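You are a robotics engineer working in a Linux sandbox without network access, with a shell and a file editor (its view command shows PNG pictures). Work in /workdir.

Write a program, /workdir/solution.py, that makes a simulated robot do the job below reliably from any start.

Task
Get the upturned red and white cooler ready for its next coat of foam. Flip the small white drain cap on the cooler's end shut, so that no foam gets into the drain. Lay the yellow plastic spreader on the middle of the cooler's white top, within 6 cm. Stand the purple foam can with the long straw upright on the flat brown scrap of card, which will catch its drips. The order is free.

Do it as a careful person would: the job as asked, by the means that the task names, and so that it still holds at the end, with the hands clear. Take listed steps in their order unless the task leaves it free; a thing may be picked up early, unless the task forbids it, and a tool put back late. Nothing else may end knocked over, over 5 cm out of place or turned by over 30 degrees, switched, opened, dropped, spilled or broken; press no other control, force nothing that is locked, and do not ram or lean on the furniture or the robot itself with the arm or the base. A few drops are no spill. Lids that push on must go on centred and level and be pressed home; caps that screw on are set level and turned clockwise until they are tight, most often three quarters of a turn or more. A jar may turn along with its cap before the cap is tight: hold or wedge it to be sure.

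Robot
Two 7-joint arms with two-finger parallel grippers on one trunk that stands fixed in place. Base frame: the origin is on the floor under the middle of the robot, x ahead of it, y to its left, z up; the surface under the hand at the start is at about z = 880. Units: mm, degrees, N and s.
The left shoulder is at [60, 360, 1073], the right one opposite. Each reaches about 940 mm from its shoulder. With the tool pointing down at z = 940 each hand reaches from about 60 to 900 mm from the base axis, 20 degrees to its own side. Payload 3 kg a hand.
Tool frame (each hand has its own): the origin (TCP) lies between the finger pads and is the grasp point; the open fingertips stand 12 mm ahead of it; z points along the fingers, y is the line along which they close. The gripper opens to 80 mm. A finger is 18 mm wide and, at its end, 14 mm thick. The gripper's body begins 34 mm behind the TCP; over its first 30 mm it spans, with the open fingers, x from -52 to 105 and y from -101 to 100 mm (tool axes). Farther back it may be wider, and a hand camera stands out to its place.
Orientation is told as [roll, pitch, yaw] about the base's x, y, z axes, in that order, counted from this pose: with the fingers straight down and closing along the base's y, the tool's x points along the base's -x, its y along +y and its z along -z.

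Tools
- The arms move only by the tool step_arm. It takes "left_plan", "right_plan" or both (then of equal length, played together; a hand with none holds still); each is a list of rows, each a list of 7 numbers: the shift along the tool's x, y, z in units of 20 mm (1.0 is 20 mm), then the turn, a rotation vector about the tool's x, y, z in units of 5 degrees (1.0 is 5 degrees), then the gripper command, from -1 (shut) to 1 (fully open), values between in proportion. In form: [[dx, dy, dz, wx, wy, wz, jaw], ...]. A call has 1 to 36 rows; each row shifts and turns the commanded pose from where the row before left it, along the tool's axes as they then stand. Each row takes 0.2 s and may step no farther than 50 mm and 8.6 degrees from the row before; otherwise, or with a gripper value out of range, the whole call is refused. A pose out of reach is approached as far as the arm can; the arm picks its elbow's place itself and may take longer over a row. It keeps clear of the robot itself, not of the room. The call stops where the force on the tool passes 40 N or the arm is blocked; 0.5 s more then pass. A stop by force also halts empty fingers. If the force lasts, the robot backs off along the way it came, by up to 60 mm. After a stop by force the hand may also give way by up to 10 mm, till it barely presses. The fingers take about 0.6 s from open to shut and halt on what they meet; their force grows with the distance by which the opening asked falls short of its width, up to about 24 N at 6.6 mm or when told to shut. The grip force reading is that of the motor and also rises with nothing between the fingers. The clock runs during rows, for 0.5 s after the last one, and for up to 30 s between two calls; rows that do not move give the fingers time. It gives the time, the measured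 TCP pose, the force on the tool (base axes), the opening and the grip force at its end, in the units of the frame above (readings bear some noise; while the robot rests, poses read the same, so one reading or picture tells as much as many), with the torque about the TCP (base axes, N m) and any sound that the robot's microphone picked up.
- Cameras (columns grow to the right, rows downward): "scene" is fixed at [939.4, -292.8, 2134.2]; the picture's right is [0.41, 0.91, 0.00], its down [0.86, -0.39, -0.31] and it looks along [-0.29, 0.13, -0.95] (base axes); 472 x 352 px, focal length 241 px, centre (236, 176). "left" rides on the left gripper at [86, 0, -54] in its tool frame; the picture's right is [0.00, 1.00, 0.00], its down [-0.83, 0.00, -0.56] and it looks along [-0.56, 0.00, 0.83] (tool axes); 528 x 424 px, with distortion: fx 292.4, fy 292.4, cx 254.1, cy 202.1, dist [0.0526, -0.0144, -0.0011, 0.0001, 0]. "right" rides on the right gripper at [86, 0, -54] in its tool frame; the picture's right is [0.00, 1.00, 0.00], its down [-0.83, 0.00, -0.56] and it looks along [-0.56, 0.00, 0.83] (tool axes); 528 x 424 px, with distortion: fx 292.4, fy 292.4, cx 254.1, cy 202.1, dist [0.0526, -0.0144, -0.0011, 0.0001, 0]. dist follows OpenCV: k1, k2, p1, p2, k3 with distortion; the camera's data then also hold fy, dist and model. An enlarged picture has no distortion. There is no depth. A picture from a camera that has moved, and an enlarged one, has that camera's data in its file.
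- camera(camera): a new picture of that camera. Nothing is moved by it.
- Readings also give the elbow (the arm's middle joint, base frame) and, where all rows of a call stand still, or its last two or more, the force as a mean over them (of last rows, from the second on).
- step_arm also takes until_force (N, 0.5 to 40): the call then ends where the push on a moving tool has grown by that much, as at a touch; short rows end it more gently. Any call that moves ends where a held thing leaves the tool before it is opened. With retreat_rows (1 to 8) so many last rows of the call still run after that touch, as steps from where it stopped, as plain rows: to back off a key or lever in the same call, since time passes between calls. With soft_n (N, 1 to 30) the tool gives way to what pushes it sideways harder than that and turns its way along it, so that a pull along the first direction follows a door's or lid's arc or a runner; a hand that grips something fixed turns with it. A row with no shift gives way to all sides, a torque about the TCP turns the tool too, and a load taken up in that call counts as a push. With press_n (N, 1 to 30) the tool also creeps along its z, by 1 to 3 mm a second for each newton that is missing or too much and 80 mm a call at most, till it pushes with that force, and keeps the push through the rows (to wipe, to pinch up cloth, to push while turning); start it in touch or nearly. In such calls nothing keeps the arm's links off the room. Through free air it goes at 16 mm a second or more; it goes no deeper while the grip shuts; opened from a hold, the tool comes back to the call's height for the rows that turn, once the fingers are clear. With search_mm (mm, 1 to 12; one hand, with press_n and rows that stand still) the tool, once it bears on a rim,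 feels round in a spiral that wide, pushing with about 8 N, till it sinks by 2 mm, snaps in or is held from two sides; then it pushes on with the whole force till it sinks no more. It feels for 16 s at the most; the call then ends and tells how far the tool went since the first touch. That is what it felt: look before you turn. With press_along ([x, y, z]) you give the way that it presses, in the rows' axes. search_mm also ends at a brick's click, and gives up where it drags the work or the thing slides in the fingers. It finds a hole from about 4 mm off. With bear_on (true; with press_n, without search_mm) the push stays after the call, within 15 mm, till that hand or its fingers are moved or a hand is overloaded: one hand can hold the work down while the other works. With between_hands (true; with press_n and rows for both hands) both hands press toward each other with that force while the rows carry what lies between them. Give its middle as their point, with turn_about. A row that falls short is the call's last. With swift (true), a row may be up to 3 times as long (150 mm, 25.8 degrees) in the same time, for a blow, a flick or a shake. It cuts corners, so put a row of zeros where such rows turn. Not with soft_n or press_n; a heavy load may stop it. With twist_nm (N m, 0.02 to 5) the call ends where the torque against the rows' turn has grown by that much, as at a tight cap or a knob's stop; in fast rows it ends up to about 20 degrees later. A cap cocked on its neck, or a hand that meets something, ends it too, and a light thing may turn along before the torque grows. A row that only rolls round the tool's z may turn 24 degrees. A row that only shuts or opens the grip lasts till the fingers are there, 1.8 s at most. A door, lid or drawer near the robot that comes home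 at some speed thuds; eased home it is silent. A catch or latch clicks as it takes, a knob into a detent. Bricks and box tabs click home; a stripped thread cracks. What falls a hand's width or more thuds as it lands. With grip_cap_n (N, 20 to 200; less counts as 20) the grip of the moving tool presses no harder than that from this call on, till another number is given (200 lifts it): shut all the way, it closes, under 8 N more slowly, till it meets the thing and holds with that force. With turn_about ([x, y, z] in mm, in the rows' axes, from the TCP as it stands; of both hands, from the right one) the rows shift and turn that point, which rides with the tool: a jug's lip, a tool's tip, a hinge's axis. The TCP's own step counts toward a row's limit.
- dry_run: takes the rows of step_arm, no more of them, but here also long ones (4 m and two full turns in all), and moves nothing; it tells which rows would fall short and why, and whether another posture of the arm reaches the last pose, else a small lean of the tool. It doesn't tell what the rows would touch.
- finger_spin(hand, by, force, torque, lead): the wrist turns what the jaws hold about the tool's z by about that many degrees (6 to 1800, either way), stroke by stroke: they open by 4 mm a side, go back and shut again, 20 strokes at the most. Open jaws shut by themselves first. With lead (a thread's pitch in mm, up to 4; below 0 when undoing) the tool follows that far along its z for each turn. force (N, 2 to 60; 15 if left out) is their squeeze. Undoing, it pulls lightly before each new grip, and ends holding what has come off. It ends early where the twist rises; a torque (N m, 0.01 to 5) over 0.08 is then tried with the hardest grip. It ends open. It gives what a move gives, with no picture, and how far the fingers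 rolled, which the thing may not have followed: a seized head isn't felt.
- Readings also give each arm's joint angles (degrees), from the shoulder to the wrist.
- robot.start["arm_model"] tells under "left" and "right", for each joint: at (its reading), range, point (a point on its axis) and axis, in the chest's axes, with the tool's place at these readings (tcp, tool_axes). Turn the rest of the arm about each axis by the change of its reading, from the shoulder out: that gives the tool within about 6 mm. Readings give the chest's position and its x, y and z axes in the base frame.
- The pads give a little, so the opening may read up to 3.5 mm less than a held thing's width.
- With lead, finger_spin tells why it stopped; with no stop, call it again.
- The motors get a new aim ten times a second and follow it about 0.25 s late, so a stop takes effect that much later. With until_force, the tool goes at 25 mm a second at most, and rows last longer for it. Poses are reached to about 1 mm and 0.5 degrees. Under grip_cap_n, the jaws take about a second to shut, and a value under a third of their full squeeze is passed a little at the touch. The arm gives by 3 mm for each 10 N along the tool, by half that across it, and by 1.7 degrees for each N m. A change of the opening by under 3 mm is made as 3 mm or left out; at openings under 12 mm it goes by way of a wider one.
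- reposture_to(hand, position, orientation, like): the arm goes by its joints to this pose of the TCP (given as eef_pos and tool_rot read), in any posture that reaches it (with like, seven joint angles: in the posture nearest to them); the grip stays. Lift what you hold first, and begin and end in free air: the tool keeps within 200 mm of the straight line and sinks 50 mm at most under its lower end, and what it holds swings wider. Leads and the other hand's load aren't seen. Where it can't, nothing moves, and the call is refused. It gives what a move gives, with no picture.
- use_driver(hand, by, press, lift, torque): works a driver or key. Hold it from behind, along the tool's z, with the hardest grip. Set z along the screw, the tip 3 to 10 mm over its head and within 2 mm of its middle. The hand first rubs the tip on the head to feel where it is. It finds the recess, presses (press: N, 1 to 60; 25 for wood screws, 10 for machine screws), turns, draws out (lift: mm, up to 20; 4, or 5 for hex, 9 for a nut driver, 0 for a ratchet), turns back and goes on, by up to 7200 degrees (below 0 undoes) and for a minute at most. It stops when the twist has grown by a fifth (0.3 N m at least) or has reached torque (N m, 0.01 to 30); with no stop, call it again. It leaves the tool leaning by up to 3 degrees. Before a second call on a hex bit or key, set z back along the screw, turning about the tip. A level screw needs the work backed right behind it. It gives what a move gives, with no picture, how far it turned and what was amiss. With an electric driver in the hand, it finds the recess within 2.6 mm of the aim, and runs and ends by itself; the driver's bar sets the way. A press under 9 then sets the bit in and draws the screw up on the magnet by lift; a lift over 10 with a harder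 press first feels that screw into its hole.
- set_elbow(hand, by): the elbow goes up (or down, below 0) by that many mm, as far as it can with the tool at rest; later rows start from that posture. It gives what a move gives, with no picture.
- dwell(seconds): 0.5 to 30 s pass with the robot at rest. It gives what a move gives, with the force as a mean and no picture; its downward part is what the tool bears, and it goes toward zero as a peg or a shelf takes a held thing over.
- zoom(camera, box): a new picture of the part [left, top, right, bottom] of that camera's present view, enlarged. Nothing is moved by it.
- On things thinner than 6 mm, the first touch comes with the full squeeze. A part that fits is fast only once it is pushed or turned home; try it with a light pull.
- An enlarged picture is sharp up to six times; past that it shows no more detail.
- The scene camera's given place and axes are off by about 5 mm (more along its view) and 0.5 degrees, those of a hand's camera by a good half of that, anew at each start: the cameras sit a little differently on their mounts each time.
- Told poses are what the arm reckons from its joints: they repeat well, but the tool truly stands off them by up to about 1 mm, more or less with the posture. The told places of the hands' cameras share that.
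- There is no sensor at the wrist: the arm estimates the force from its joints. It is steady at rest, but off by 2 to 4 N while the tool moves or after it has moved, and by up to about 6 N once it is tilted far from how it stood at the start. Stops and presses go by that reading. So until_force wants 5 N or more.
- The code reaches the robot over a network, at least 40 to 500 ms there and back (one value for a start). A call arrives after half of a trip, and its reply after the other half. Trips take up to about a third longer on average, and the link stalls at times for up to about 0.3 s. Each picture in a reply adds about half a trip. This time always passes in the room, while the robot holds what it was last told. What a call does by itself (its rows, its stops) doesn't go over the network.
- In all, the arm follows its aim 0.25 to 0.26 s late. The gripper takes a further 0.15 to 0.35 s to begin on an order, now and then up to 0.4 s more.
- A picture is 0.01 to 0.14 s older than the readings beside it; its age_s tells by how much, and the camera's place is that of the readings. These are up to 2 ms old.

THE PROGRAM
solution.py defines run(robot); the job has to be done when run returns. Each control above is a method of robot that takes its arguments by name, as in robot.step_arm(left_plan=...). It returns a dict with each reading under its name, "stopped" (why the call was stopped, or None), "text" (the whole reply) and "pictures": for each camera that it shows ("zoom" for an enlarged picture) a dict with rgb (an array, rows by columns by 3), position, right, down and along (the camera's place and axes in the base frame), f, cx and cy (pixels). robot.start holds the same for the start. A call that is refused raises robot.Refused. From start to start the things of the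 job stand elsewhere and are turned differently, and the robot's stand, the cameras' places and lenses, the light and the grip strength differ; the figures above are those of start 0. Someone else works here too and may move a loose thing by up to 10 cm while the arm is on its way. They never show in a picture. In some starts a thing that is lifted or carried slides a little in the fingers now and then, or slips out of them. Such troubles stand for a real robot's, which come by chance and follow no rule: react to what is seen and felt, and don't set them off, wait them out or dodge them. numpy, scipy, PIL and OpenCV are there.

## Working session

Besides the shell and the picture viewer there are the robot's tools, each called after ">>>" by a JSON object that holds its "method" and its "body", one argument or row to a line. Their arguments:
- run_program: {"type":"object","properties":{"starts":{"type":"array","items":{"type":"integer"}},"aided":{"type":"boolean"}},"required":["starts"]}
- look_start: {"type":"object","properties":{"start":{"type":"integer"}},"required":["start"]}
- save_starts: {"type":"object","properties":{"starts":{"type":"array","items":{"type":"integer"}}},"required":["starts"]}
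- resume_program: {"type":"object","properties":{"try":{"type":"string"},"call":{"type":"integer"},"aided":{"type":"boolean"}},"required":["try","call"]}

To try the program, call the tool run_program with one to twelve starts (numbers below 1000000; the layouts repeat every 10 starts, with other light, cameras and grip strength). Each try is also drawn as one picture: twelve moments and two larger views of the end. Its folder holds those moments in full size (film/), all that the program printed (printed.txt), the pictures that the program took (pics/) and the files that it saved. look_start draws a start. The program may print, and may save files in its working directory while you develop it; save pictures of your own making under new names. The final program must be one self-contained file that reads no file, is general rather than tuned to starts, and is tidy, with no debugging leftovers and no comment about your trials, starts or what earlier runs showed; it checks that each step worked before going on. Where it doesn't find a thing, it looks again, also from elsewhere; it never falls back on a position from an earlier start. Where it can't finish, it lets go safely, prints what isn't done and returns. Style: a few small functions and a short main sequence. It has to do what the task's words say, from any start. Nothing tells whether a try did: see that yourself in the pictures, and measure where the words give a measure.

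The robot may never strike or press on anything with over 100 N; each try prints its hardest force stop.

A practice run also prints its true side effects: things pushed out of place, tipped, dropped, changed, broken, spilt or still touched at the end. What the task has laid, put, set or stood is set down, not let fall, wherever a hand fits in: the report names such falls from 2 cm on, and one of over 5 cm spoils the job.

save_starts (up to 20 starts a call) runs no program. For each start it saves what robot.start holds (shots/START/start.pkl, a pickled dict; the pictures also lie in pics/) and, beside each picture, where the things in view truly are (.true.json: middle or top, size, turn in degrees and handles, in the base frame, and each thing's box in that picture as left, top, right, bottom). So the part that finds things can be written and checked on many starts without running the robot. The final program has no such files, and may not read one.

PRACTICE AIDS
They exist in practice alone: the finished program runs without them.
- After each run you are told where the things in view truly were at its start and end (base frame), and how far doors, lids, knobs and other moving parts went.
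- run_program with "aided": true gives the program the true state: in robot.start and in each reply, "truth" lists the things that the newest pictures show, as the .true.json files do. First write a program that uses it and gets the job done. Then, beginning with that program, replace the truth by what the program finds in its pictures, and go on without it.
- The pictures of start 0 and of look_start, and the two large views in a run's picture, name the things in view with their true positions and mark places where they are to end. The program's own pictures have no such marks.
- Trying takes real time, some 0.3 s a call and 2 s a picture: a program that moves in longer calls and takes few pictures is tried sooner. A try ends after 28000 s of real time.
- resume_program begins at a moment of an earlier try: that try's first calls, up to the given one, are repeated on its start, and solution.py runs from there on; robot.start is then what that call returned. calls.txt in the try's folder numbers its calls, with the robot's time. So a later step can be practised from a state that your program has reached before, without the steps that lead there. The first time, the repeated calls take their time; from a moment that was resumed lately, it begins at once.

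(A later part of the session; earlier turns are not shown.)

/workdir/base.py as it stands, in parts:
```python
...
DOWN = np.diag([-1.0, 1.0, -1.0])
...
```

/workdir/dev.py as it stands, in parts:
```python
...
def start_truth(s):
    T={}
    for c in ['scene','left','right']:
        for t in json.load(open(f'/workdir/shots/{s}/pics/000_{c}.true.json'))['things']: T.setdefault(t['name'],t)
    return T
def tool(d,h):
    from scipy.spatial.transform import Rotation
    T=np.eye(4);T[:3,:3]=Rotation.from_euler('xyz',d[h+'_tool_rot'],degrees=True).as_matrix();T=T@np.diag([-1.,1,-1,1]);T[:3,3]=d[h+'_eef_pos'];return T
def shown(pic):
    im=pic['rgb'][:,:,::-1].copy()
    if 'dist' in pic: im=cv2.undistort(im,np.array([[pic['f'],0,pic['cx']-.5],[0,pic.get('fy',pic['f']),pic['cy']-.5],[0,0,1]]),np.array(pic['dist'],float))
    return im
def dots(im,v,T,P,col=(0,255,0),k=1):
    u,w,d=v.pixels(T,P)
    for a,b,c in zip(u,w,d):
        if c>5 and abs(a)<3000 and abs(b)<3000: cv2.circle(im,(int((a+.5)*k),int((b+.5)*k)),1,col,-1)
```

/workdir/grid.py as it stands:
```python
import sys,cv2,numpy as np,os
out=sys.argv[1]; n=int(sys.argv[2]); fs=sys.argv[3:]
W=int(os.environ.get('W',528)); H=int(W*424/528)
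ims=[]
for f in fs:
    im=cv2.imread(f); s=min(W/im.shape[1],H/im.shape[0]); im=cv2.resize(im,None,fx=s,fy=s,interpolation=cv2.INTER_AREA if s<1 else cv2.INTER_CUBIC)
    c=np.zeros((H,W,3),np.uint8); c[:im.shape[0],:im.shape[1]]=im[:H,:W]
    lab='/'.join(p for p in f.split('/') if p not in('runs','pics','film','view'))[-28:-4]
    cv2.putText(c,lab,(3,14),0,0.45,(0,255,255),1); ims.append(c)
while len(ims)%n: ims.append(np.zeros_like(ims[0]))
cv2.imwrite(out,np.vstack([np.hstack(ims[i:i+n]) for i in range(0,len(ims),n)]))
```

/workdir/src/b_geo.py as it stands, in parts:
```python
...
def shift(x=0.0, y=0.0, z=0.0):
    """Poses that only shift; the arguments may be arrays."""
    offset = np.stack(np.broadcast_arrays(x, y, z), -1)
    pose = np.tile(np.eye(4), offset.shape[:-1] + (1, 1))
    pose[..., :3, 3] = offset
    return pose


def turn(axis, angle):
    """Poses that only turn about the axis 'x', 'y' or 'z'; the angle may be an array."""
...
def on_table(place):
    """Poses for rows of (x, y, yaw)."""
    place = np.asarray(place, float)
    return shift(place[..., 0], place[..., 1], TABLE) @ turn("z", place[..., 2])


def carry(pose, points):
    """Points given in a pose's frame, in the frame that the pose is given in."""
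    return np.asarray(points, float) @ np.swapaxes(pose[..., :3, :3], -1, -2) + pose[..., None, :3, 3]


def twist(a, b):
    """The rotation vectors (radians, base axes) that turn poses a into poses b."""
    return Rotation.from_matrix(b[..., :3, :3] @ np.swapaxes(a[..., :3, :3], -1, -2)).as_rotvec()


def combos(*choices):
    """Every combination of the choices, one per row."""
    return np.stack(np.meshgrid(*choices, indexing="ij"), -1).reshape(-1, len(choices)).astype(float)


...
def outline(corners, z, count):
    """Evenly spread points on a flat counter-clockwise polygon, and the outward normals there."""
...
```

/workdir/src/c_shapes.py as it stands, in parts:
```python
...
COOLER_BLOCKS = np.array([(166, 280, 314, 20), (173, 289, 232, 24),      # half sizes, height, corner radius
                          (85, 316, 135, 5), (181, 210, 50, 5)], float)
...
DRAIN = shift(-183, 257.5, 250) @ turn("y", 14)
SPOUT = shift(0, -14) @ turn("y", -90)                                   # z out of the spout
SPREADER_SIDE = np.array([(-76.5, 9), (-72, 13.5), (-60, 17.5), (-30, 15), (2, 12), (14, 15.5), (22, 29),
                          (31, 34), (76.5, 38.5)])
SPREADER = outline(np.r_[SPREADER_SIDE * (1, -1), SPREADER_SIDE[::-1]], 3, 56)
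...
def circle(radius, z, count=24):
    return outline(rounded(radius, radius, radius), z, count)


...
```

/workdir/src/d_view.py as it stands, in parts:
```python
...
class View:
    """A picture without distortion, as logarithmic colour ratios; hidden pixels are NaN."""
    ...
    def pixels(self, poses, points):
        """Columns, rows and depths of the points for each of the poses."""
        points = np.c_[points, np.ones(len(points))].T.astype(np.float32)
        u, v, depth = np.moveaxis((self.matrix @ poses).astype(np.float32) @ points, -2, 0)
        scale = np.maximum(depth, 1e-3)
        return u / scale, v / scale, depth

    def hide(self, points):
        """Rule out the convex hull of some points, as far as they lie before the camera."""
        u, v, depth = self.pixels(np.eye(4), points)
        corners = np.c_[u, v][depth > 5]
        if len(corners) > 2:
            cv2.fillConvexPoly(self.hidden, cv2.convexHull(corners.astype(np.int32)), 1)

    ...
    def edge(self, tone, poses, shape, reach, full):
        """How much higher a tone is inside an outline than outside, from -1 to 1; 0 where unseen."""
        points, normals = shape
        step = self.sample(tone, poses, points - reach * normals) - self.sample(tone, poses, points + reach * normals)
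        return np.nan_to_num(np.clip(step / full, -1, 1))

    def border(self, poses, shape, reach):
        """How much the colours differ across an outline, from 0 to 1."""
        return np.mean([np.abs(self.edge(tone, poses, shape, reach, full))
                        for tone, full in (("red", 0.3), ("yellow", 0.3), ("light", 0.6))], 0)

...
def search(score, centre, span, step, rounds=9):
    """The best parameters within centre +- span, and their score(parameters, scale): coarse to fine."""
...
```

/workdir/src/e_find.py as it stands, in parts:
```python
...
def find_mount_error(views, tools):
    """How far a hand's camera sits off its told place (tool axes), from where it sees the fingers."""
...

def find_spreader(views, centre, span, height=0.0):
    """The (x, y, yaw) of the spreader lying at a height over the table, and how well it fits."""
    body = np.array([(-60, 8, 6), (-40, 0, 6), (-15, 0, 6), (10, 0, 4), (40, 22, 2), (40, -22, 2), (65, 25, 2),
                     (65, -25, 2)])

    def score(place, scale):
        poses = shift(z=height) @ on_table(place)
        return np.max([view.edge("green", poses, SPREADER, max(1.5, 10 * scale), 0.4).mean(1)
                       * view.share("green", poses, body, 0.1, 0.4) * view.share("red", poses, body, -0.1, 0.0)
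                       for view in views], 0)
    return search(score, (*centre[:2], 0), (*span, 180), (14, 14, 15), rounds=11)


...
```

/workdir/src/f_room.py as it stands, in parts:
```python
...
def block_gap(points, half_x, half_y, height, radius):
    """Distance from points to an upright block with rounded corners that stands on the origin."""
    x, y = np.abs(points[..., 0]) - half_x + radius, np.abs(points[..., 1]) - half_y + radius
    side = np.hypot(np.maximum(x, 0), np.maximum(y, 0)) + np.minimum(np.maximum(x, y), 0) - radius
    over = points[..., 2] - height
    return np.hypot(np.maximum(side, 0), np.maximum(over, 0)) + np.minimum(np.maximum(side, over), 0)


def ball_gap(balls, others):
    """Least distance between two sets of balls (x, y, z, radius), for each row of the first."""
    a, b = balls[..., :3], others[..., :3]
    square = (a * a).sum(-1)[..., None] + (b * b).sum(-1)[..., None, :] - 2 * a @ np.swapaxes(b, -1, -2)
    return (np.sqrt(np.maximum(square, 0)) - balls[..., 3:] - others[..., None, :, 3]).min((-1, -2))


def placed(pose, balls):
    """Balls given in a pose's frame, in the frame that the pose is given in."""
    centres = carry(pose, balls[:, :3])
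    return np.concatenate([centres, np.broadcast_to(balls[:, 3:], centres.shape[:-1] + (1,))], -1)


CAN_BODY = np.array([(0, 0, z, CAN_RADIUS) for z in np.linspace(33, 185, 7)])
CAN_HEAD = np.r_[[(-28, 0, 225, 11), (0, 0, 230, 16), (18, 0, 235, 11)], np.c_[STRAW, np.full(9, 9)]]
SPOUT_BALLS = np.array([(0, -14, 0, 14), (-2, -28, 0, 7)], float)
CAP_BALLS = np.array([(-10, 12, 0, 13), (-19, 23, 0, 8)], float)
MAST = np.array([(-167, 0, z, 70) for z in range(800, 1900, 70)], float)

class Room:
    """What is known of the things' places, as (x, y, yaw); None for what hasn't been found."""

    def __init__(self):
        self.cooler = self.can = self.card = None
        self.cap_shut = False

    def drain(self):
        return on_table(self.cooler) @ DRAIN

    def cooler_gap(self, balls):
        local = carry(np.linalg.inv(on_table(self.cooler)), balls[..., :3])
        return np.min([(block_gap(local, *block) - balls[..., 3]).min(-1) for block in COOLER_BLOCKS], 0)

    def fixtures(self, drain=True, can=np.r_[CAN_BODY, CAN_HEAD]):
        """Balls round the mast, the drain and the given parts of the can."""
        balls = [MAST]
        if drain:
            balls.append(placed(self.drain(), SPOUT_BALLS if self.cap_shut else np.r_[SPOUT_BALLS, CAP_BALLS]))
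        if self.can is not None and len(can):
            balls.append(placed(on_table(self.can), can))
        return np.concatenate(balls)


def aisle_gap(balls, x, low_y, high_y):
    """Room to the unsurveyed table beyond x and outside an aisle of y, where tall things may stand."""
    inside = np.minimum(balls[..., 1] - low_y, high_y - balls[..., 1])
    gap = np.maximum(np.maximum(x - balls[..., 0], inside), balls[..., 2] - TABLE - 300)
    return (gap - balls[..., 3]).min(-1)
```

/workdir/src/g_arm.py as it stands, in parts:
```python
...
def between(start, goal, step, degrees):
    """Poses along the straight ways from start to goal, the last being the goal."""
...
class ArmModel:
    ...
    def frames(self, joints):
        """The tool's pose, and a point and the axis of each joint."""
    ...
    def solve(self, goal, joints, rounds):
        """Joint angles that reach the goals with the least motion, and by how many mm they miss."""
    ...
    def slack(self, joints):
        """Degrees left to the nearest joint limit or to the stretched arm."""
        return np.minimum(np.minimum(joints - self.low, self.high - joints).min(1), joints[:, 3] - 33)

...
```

View /workdir/view/g.png

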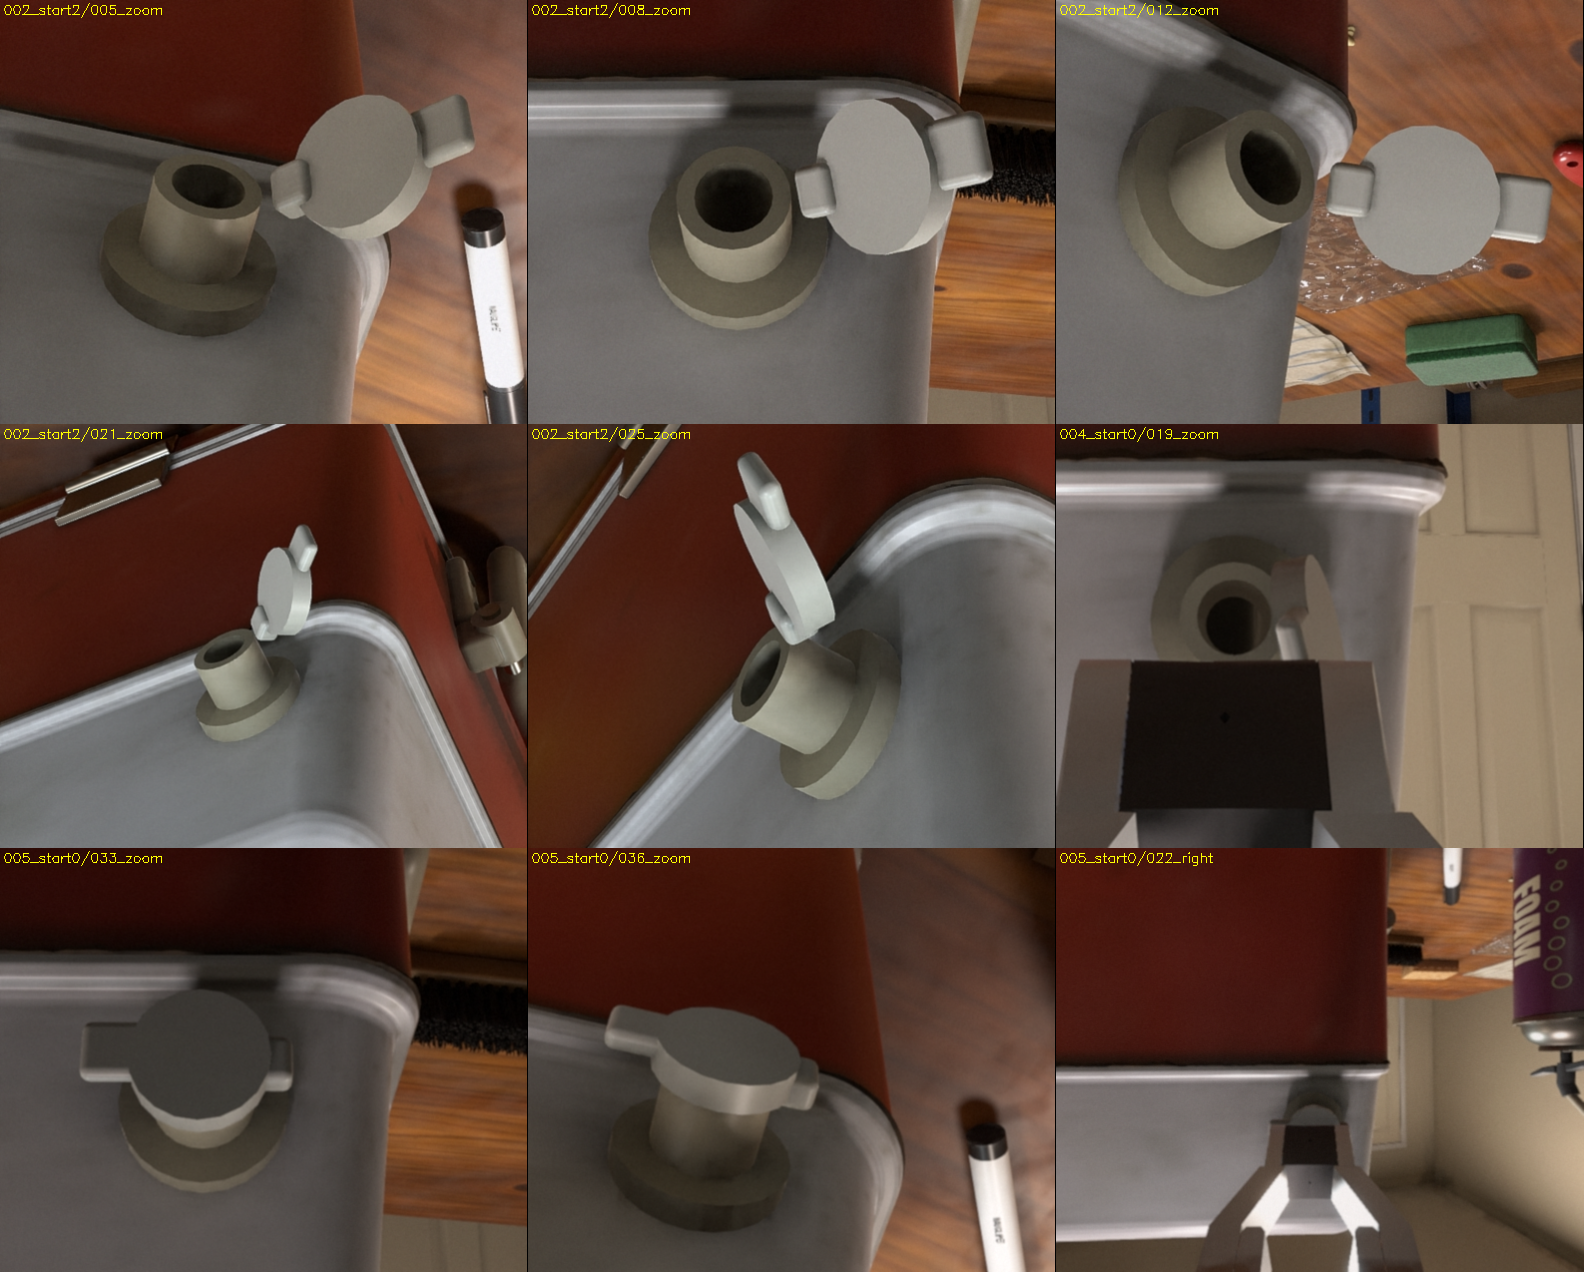

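```bash
cd /workdir; cat > src/a_head.py <<'EOF'
"""Shut the cooler's drain cap, lay the spreader on the cooler, stand the foam can on the card.

Things are found by fitting their outlines to the pictures. Moves are chosen by following many
possible hand paths with a model of the arm and taking the one with the most room.
Lengths are in mm, angles in degrees, poses are 4 x 4 matrices in the base frame.
"""
from collections import namedtuple

import cv2
import numpy as np
from scipy.spatial.transform import Rotation

TABLE = 880.0


class Trouble(Exception):
    """A step can't go on as it was planned."""


EOF
python - <<'EOF'
s=open('src/f_room.py').read()
i=s.index('class Room:')
s=s[:i]+'''class Room:
    """What is known of the things' places, as (x, y, yaw); None for what hasn't been found."""

    def __init__(self):
        self.cooler = self.drain = self.spreader = self.can = self.card = None
        self.cap_angle = 132.0

    def cooler_gap(self, balls):
        local = carry(np.linalg.inv(on_table(self.cooler)), balls[..., :3])
        return np.min([(block_gap(local, *block) - balls[..., 3]).min(-1) for block in COOLER_BLOCKS], 0)

    def clutter_gap(self, balls):
        """Room to the parts of the table where tall things may stand: all of it till the can is found."""
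        x, y, z, radius = np.moveaxis(balls, -1, 0)
        gap = np.maximum(self.cooler[0] - 400 - x, z - TABLE - 340)
        if self.can is not None:
            gap = np.maximum(gap, np.minimum(y - self.cooler[1] + 420, max(self.can[1], self.cooler[1] + 400) + 300 - y))
        return (gap - radius).min(-1)

    def fixtures(self, drain=True, can=CAN):
        """Balls round the mast, the drain and the given parts of the can."""
        balls = [MAST]
        if drain:
            balls += [placed(self.drain, SPOUT_BALLS), placed(self.drain @ turn("z", -self.cap_angle), CAP_BALLS)]
        if self.can is not None:
            balls.append(placed(on_table(self.can), can))
        return np.concatenate(balls)


'''
s=s.replace('''SPOUT_BALLS = np.array([(0, -14, 0, 14), (-2, -28, 0, 7)], float)
CAP_BALLS = np.array([(-10, 12, 0, 13), (-19, 23, 0, 8)], float)''','''CAN = np.r_[CAN_BODY, CAN_HEAD]
SPOUT_BALLS = np.array([(8, -14, 0, 14)], float)
CAP_BALLS = np.array([(-3, -14, 0, 12), (-3, -28, 0, 7)], float)''')
open('src/f_room.py','w').write(s)

s=open('src/c_shapes.py').read()
s=s.replace('''SPOUT = shift(0, -14) @ turn("y", -90)                                   # z out of the spout
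''','''SPOUT = shift(0, -14) @ turn("y", -90)                                   # z out of the spout
TAB = outline([(4.5, -19), (4.5, -11), (-4.5, -11), (-4.5, -19)], 5, 8)
''')
open('src/c_shapes.py','w').write(s)
EOF
cat > src/h_robot.py <<'EOF'
class Arm(ArmModel):
    """One arm of the robot: its readings, its moves and its camera."""

    def __init__(self, robot, side):
        super().__init__(robot.start, side)
        self.robot, self.side, self.jaw, self.parked = robot, side, 1.0, False
        self.read(robot.start)
        self.mount = find_mount_error([View(robot.start["pictures"][side])], [self.pose])

    def read(self, reply):
        roll, pitch, yaw = reply[self.side + "_tool_rot"]
        self.pose = shift(*reply[self.side + "_eef_pos"]) @ turn("z", yaw) @ turn("y", pitch) @ turn("x", roll) @ DOWN
        self.joints, self.width = np.array(reply[self.side + "_joint angles"]), reply[self.side + "_width"]
        self.reply = reply

    def view(self, picture=None):
        """The camera's present view, with the fingers ruled out."""
        if picture is None:
            picture = self.robot.camera(camera=self.side)["pictures"][self.side]
        view = View(picture, self.pose[:3, :3] @ self.mount)
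        for side in (-1, 1):
            for inner, outer, tip in ((-4, 20, 14), (5, 32, -3)):
                across = side * (self.width / 2 + np.array((inner, outer)))
                view.hide(carry(self.pose, combos((-12, 12), across, (-34, tip))))
        return view

    def send(self, rows, **options):
        rows = np.c_[rows, np.full(len(rows), self.jaw)]
        self.read(self.robot.step_arm(**{self.side + "_plan": rows.tolist()}, **options))

    def grip(self, opening):
        self.jaw = opening / 40 - 1
        self.send(np.zeros((4, 6)))

    def move(self, *goals, step=35, **options):
        """Go straight from goal to goal. Only until_force may end that early: then the result is True."""
        poses = [self.pose]
        for goal in goals:
            poses += between(poses[-1], goal, step, max(1, step / 5))
        steps = np.linalg.inv(poses[:-1]) @ poses[1:]
        rows = np.c_[steps[:, :3, 3] / 20, np.degrees(twist(np.eye(4), steps)) / 5]
        for first in range(0, len(rows), 36):
            self.send(rows[first:first + 36], **options)
            if self.reply["stopped"] and "until_force" in options:
                return True
            aim = poses[min(first + 36, len(rows))]
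            if self.reply["stopped"] or np.linalg.norm((aim - self.pose)[:3, 3]) > 12:
                raise Trouble(f"the {self.side} arm didn't get there ({self.reply['stopped'] or 'out of reach'})")
        return False

    def travel(self, joints):
        """Go to these joint angles along the straight way in joint space."""
        count = int(np.abs(joints - self.joints).max() // 50) + 1
        for via in np.linspace(self.joints, joints, count + 1)[1:]:
            pose = self.frames(via[None])[0][0]
            angles = Rotation.from_matrix((pose @ DOWN)[:3, :3]).as_euler("xyz", degrees=True)
            self.read(self.robot.reposture_to(hand=self.side, position=pose[:3, 3].tolist(),
                                              orientation=angles.tolist(), like=via.tolist()))
            if self.reply["stopped"] or np.abs(self.joints - via).max() > 25:
                raise Trouble(f"the {self.side} arm didn't take the posture asked")


EOF
cat > src/i_plan.py <<'EOF'
# ---------------------------------------------------------------- choosing moves

# A straight piece of a route: the hand's poses at its end (one for each choice of the route's options),
# the balls to keep clear of, the fingers' opening, and balls round what they hold (tool frame).
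Leg = namedtuple("Leg", "poses avoid width load", defaults=(80, None))


def aimed(target, azimuth, elevation, distance, roll=0.0):
    """Hand poses whose camera looks at the target along an azimuth, down at an elevation."""
    return (shift(*target) @ turn("z", azimuth) @ turn("y", 90 + elevation) @ shift(z=-distance)
            @ turn("z", roll) @ np.linalg.inv(CAMERA))


class Job(Room):
    """The robot in the room: it chooses an arm and a posture for a route, and takes pictures."""

    def __init__(self, robot):
        super().__init__()
        self.robot, self.arms = robot, [Arm(robot, "right"), Arm(robot, "left")]
        self.random = np.random.default_rng(0)

    def other(self, arm):
        return self.arms[arm is self.arms[0]]

    def spare(self, arm, joints, leg, rows):
        """The room that rows of joint angles leave to the things, to the robot itself and to its limits."""
        balls, other = arm.balls(joints, leg.width), self.other(arm)
        robot = np.r_[other.balls(other.joints[None], 80)[0], other.column]
        heights = balls[..., 2] - balls[..., 3] - TABLE
        gaps = [self.cooler_gap(balls) - 5, ball_gap(balls, leg.avoid) - 5, self.clutter_gap(balls[:, 4:]),
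                heights[:, 4:12].min(1) - 65, heights[:, 12:].min(1) + 10, 2 * (arm.slack(joints) - 3),
                ball_gap(balls, robot) - 25, ball_gap(balls[:, 10:], arm.column) - 10,
                ball_gap(balls[:, 10:], balls[:, :3]) - 10]
        if leg.load is not None:
            load = placed(arm.frames(joints)[0], leg.load[rows])
            gaps += [self.cooler_gap(load), ball_gap(load, np.r_[leg.avoid, robot]), ball_gap(load, balls[:, :12])]
        return np.min(gaps, 0)

    def follow(self, arm, joints, legs, room):
        """The room that is left at the tightest place along the legs, from rows of joint angles on."""
        joints, room, poses = joints.copy(), room.copy(), arm.frames(joints)[0]
        for leg in legs:
            rows = np.flatnonzero(room > 0)
            for pose in between(poses[rows], leg.poses[rows], 30, 9) if len(rows) else ():
                live = rows[room[rows] > 0]
                if len(live):
                    after, miss = arm.solve(pose[room[rows] > 0], joints[live], 3)
                    smooth = (miss < 3) & (np.abs(after - joints[live]).max(1) < 25)
                    room[live] = np.minimum(room[live], np.where(smooth, self.spare(arm, after, leg, live), -1))
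                    joints[live] = after
            poses = leg.poses
        return room

    def rate(self, arm, legs, seeds):
        """Joint angles for the first pose of each route, and the room on the way there and along it."""
        joints, miss = arm.solve(legs[0].poses, seeds, 25)
        upright = (joints[:, 3] < 148) & (arm.frames(joints)[1][:, 3, 2] > arm.shoulder[2] + 30)
        room = np.minimum(self.spare(arm, joints, legs[0], None) - 10, 30)
        room = self.follow(arm, joints, legs[1:], np.where((miss < 1) & upright, room, -1))
        for part in np.arange(1, 16) / 16:
            live = np.flatnonzero(room > 0)
            if len(live):
                via = arm.joints + part * (joints[live] - arm.joints)
                room[live] = np.minimum(room[live], self.spare(arm, via, legs[0], live) + 5 - 80 * part * (1 - part))
        return joints, room

    def best(self, arm, route, ideal, spread, count=600):
        """The options within ideal +- spread and the first joint angles that give a route the most room."""
        ideal, spread = np.array(ideal, float), np.array(spread, float)
        offs = self.random.uniform(-1, 1, (count, len(ideal)))
        seeds = self.random.uniform(arm.low, arm.high, (count, 7)) * (0.5, 0.5, 0.5, 1, 0.7, 1, 0.6)
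        seeds[::3] = arm.joints + self.random.normal(0, 15, seeds[::3].shape)
        for _ in range(3):
            joints, room = self.rate(arm, route(ideal + spread * offs), seeds)
            worth = room - 4 * (offs ** 2).sum(1) - 0.05 * np.abs(joints - arm.joints).max(1)
            order = np.argsort(-np.where(room > 0, worth, -np.inf))[:min(15, (room > 0).sum())]
            if not len(order):
                return None
            result, picks = (ideal + spread * offs[order[0]], joints[order[0]]), np.resize(order, 200)
            jitter = self.random.normal(size=(200, len(ideal) + 7)) * (np.arange(200) >= len(order))[:, None]
            offs, seeds = np.clip(offs[picks] + 0.15 * jitter[:, 7:], -1, 1), joints[picks] + 10 * jitter[:, :7]
        return result

    def begin(self, route, ideal, spread):
        """Take an arm that can follow the route to its first pose, the other being out of the way."""
        for count in (600, 3000):
            for arm in self.arms:
                self.park(self.other(arm))
                plan = self.best(arm, route, ideal, spread, count)
                if plan:
                    arm.parked = False
                    arm.travel(plan[1])
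                    return arm, plan[0][None]
        raise Trouble("neither arm has room for it")

    def check(self, arm, legs):
        if self.follow(arm, arm.joints[None], legs, np.ones(1))[0] <= 0:
            raise Trouble("the way isn't free")

    def park(self, arm):
        """Take an arm out to its own side, from where its camera watches the table."""
        side = np.sign(arm.shoulder[1])

        def route(options):
            return [Leg(aimed((self.cooler[0] - 280, 280 * side, TABLE + 80), *options.T), self.fixtures())]
        if not arm.parked:
            plan = self.best(arm, route, (-65 * side, 42, 650, 0), (15, 6, 60, 40))
            if plan:
                arm.travel(plan[1])
                arm.parked = True

    def look_at(self, target, ideal, spread):
        """Aim a hand's camera at the target from about this azimuth, elevation and distance."""
        def route(options):
            return [Leg(aimed(target, *options.T), self.fixtures())]
        return self.begin(route, (*ideal, 0), (*spread, 180))[0]


EOF
python - <<'EOF'
s=open('src/f_room.py').read()
s=s.replace('''    centres = carry(pose, balls[:, :3])
    return np.concatenate([centres, np.broadcast_to(balls[:, 3:], centres.shape[:-1] + (1,))], -1)''','''    centres = carry(pose, balls[..., :3])
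    return np.concatenate([centres, np.broadcast_to(balls[..., 3:], centres.shape[:-1] + (1,))], -1)''')
open('src/f_room.py','w').write(s)
s=open('src/e_find.py').read()
s=s.replace('''def find_spreader(''','''def find_drain(views, near):
    """The drain's pose by the spout's flange and bore, the angle that its cap stands open, and the fit."""
    flange, bore, faces = circle(13.5, -15), circle(6, -2), (circle(11.3, 0.5), circle(11.3, 6), TAB)

    def score(values, scale):
        hinges, reach = near @ shift(*values[:, :3].T), max(0.9, 2.5 * scale)
        spouts, caps = hinges @ SPOUT, hinges @ turn("z", -values[:, 3]) @ SPOUT
        return np.mean([view.edge("yellow", spouts, flange, 1.5 * reach, 0.12).mean(1)
                        - view.edge("light", spouts, bore, 1.3 * reach, 0.6).mean(1)
                        + np.mean([view.border(caps, face, reach).mean(1) for face in faces], 0) * 3
                        for view in views], 0) / 3
    values, fit = search(score, (0, 0, 0, 70), (15, 15, 6, 70), (3, 3, 3, 10))
    return near @ shift(*values[:3]), values[3], fit


def find_spreader(''')
open('src/e_find.py','w').write(s)
EOF
cat > lib.py <<'EOF'
import glob,sys,time
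for f in sorted(glob.glob('/workdir/src/[a-y]_*.py')): exec(compile(open(f).read(),f,'exec'))
from dev import *
np.set_printoptions(suppress=True,precision=1,linewidth=200)
wrap=lambda a,m=360:(a+m/2)%m-m/2
EOF
cat > t13.py <<'EOF'
from lib import *
def piv(s): return np.array(start_truth(s)['drain cap']['pivot'])
for s,fs in ((2,['002_start2/pics/004_right','002_start2/pics/007_right']),(2,['002_start2/pics/007_right','002_start2/pics/010_right']),(2,['002_start2/pics/020_left','002_start2/pics/024_left']),(0,['005_start0/pics/032_right','005_start0/pics/035_right']),(0,['005_start0/pics/032_right']),(0,['005_start0/pics/035_right'])):
    d=pickle.load(open(f'shots/{s}/start.pkl','rb'))
    near=shift(*piv(s))@turn('z',16)@turn('y',14)
    V=[View(load('runs/'+f)) for f in fs]
    t0=time.time(); T,a,f=find_drain(V,near); print(s,fs,(np.linalg.inv(near)@T)[:3,3],a,round(f,2),round(time.time()-t0,2))
    for k,(v,n) in enumerate(zip(V,fs)):
        im=cv2.resize(shown(load('runs/'+n)),None,fx=4,fy=4,interpolation=cv2.INTER_CUBIC)
        for sh in (circle(13.5,-15),circle(6,-2)): dots(im,v,T@SPOUT,sh[0],k=4)
        for sh in (circle(11.3,.5),circle(11.3,6),TAB): dots(im,v,T@turn('z',-a)@SPOUT,sh[0],(255,0,255),k=4)
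        u,w,_=v.pixels(T,[(0,0,0)]); u=int(u[0]*4);w=int(w[0]*4)
        if len(fs)>1: cv2.imwrite(f'view/d_{n.split("/")[-1]}.png',im[max(0,w-212):w+212,max(0,u-264):u+264])
EOF
rm -f view/d_*; python t13.py; python grid.py view/g.png 4 view/d_*.png
```

```text
2 ['002_start2/pics/004_right', '002_start2/pics/007_right'] [-4.4  4.8  0.6] -4.646771499999999 0.62 0.66
2 ['002_start2/pics/007_right', '002_start2/pics/010_right'] [ 0.1  4.7 -2.7] 104.233395 0.65 0.63
2 ['002_start2/pics/020_left', '002_start2/pics/024_left'] [ 7.6 17.2 -3.6] 92.626755 0.4 1.1
0 ['005_start0/pics/032_right', '005_start0/pics/035_right'] [-3.1  3.1  3.8] -8.5 0.37 1.38
0 ['005_start0/pics/032_right'] [-16.1  -3.6  -1.5] 155.294095 0.51 0.72
0 ['005_start0/pics/035_right'] [15.1 -9.2  9.6] 115.62535 0.44 0.74
```

View /workdir/view/g.png

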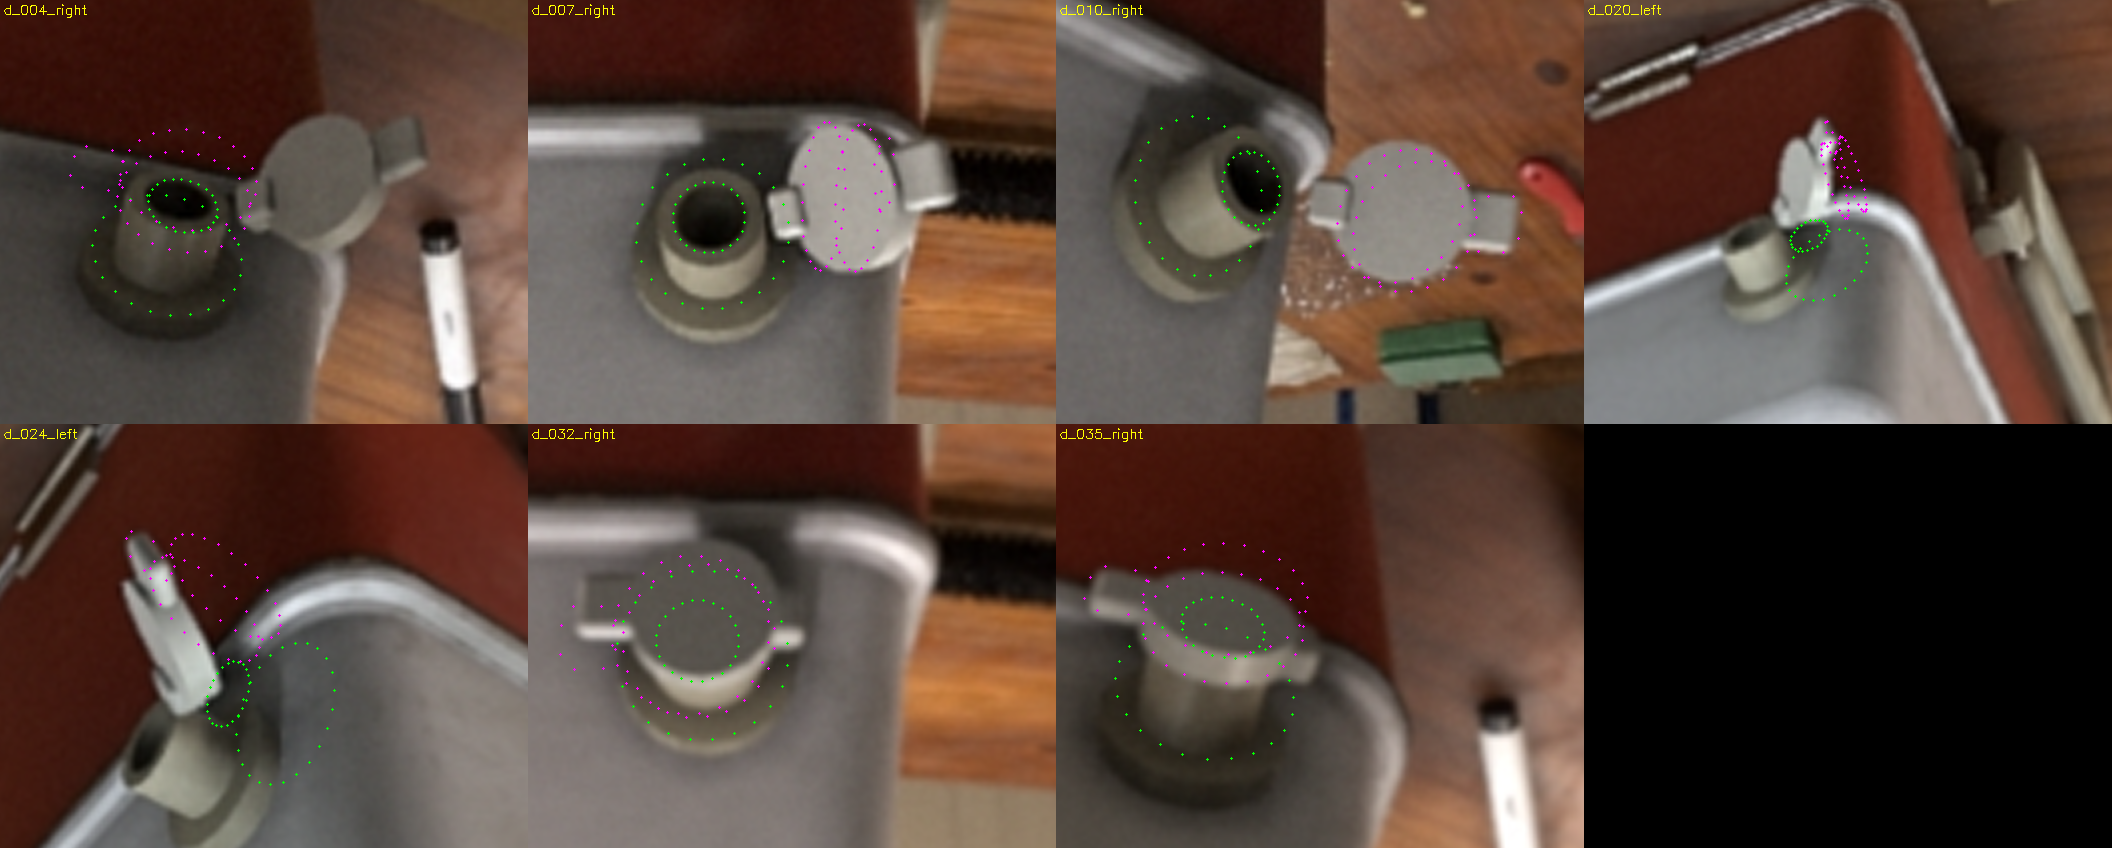

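```bash
cd /workdir; cat > t14.py <<'EOF'
from lib import *
def corrected(s,h,f):
    d=pickle.load(open(f'shots/{s}/start.pkl','rb')); T=tool(d,h); e=find_mount_error([View(d['pictures'][h])],[T])
    p0=d['pictures'][h]; A0=np.array([p0['right'],p0['down'],p0['along']]); ec=A0@T[:3,:3]@e
    p=load('runs/'+f); A=np.array([p['right'],p['down'],p['along']]); p['position']=p['position']+A.T@ec; return p
if __name__=='__main__':
    P=[corrected(2,'right',f'002_start2/pics/{k}_zoom') for k in('005','008','012')]
    near=shift(*start_truth(2)['drain cap']['pivot'])@turn('z',16)@turn('y',14)
    L=lambda X:carry(np.linalg.inv(near),[X])[0]
    for n,uv in dict(bore=((208,186),(205,199),(214,166)),disc=((358,163),(345,176),(369,200)),tab=((447,128),(429,147),(468,207)),block=((290,184),(286,191),(296,190)),tabtip=((470,120),(456,143),(494,210)),flange=((188,255),(211,236),(152,199))).items():
        X,r=tri(list(zip(P,uv))); print(n,L(X),r)
    P=[corrected(0,'right',f'005_start0/pics/{k}_zoom') for k in('033','036')]
    near=shift(*start_truth(0)['drain cap']['pivot'])@turn('z',16)@turn('y',14)
    for n,uv in dict(disc=((201,205),(201,198)),tabtip=((82,199),(80,170)),block=((289,213),(287,227)),flange=((205,255),(173,300))).items():
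        X,r=tri(list(zip(P,uv))); print(n,L(X),r)
    print(start_truth(2)['drain cap'])
EOF
python t14.py
```

```text
bore [  2.7 -12.8   0.1] [0.1, 0.3, 0.2]
disc [-9.1  8.6 -0.5] [0.3, 0.2, 0.1]
tab [-19.1  19.8  -2.1] [0.4, 0.4, 0.1]
block [-1.9 -0.2  0.1] [0.2, 0.0, 0.1]
tabtip [-21.6  22.9  -2.3] [0.2, 0.1, 0.3]
flange [ 16.8 -12.8   3.7] [0.4, 0.4, 0.2]
disc [  3.3 -10.4   1.1] [0.0, 0.0]
tabtip [  3.9 -29.4   0. ] [0.0, 0.0]
block [4.5 3.7 2.2] [0.1, 0.1]
flange [ 22.  -10.7   6.3] [0.1, 0.1]
{'name': 'drain cap', 'centre': [612.0, 35.0, 1132.0], 'handles': [[599.0, 42.0, 1134.0]], 'moves': 'turns', 'axis': [-0.23, -0.07, -0.97], 'pivot': [623.0, 27.0, 1130.0], 'now': 132.0, 'shut_open': [0.0, 140.0], 'box': [231, 206, 243, 212]}
```

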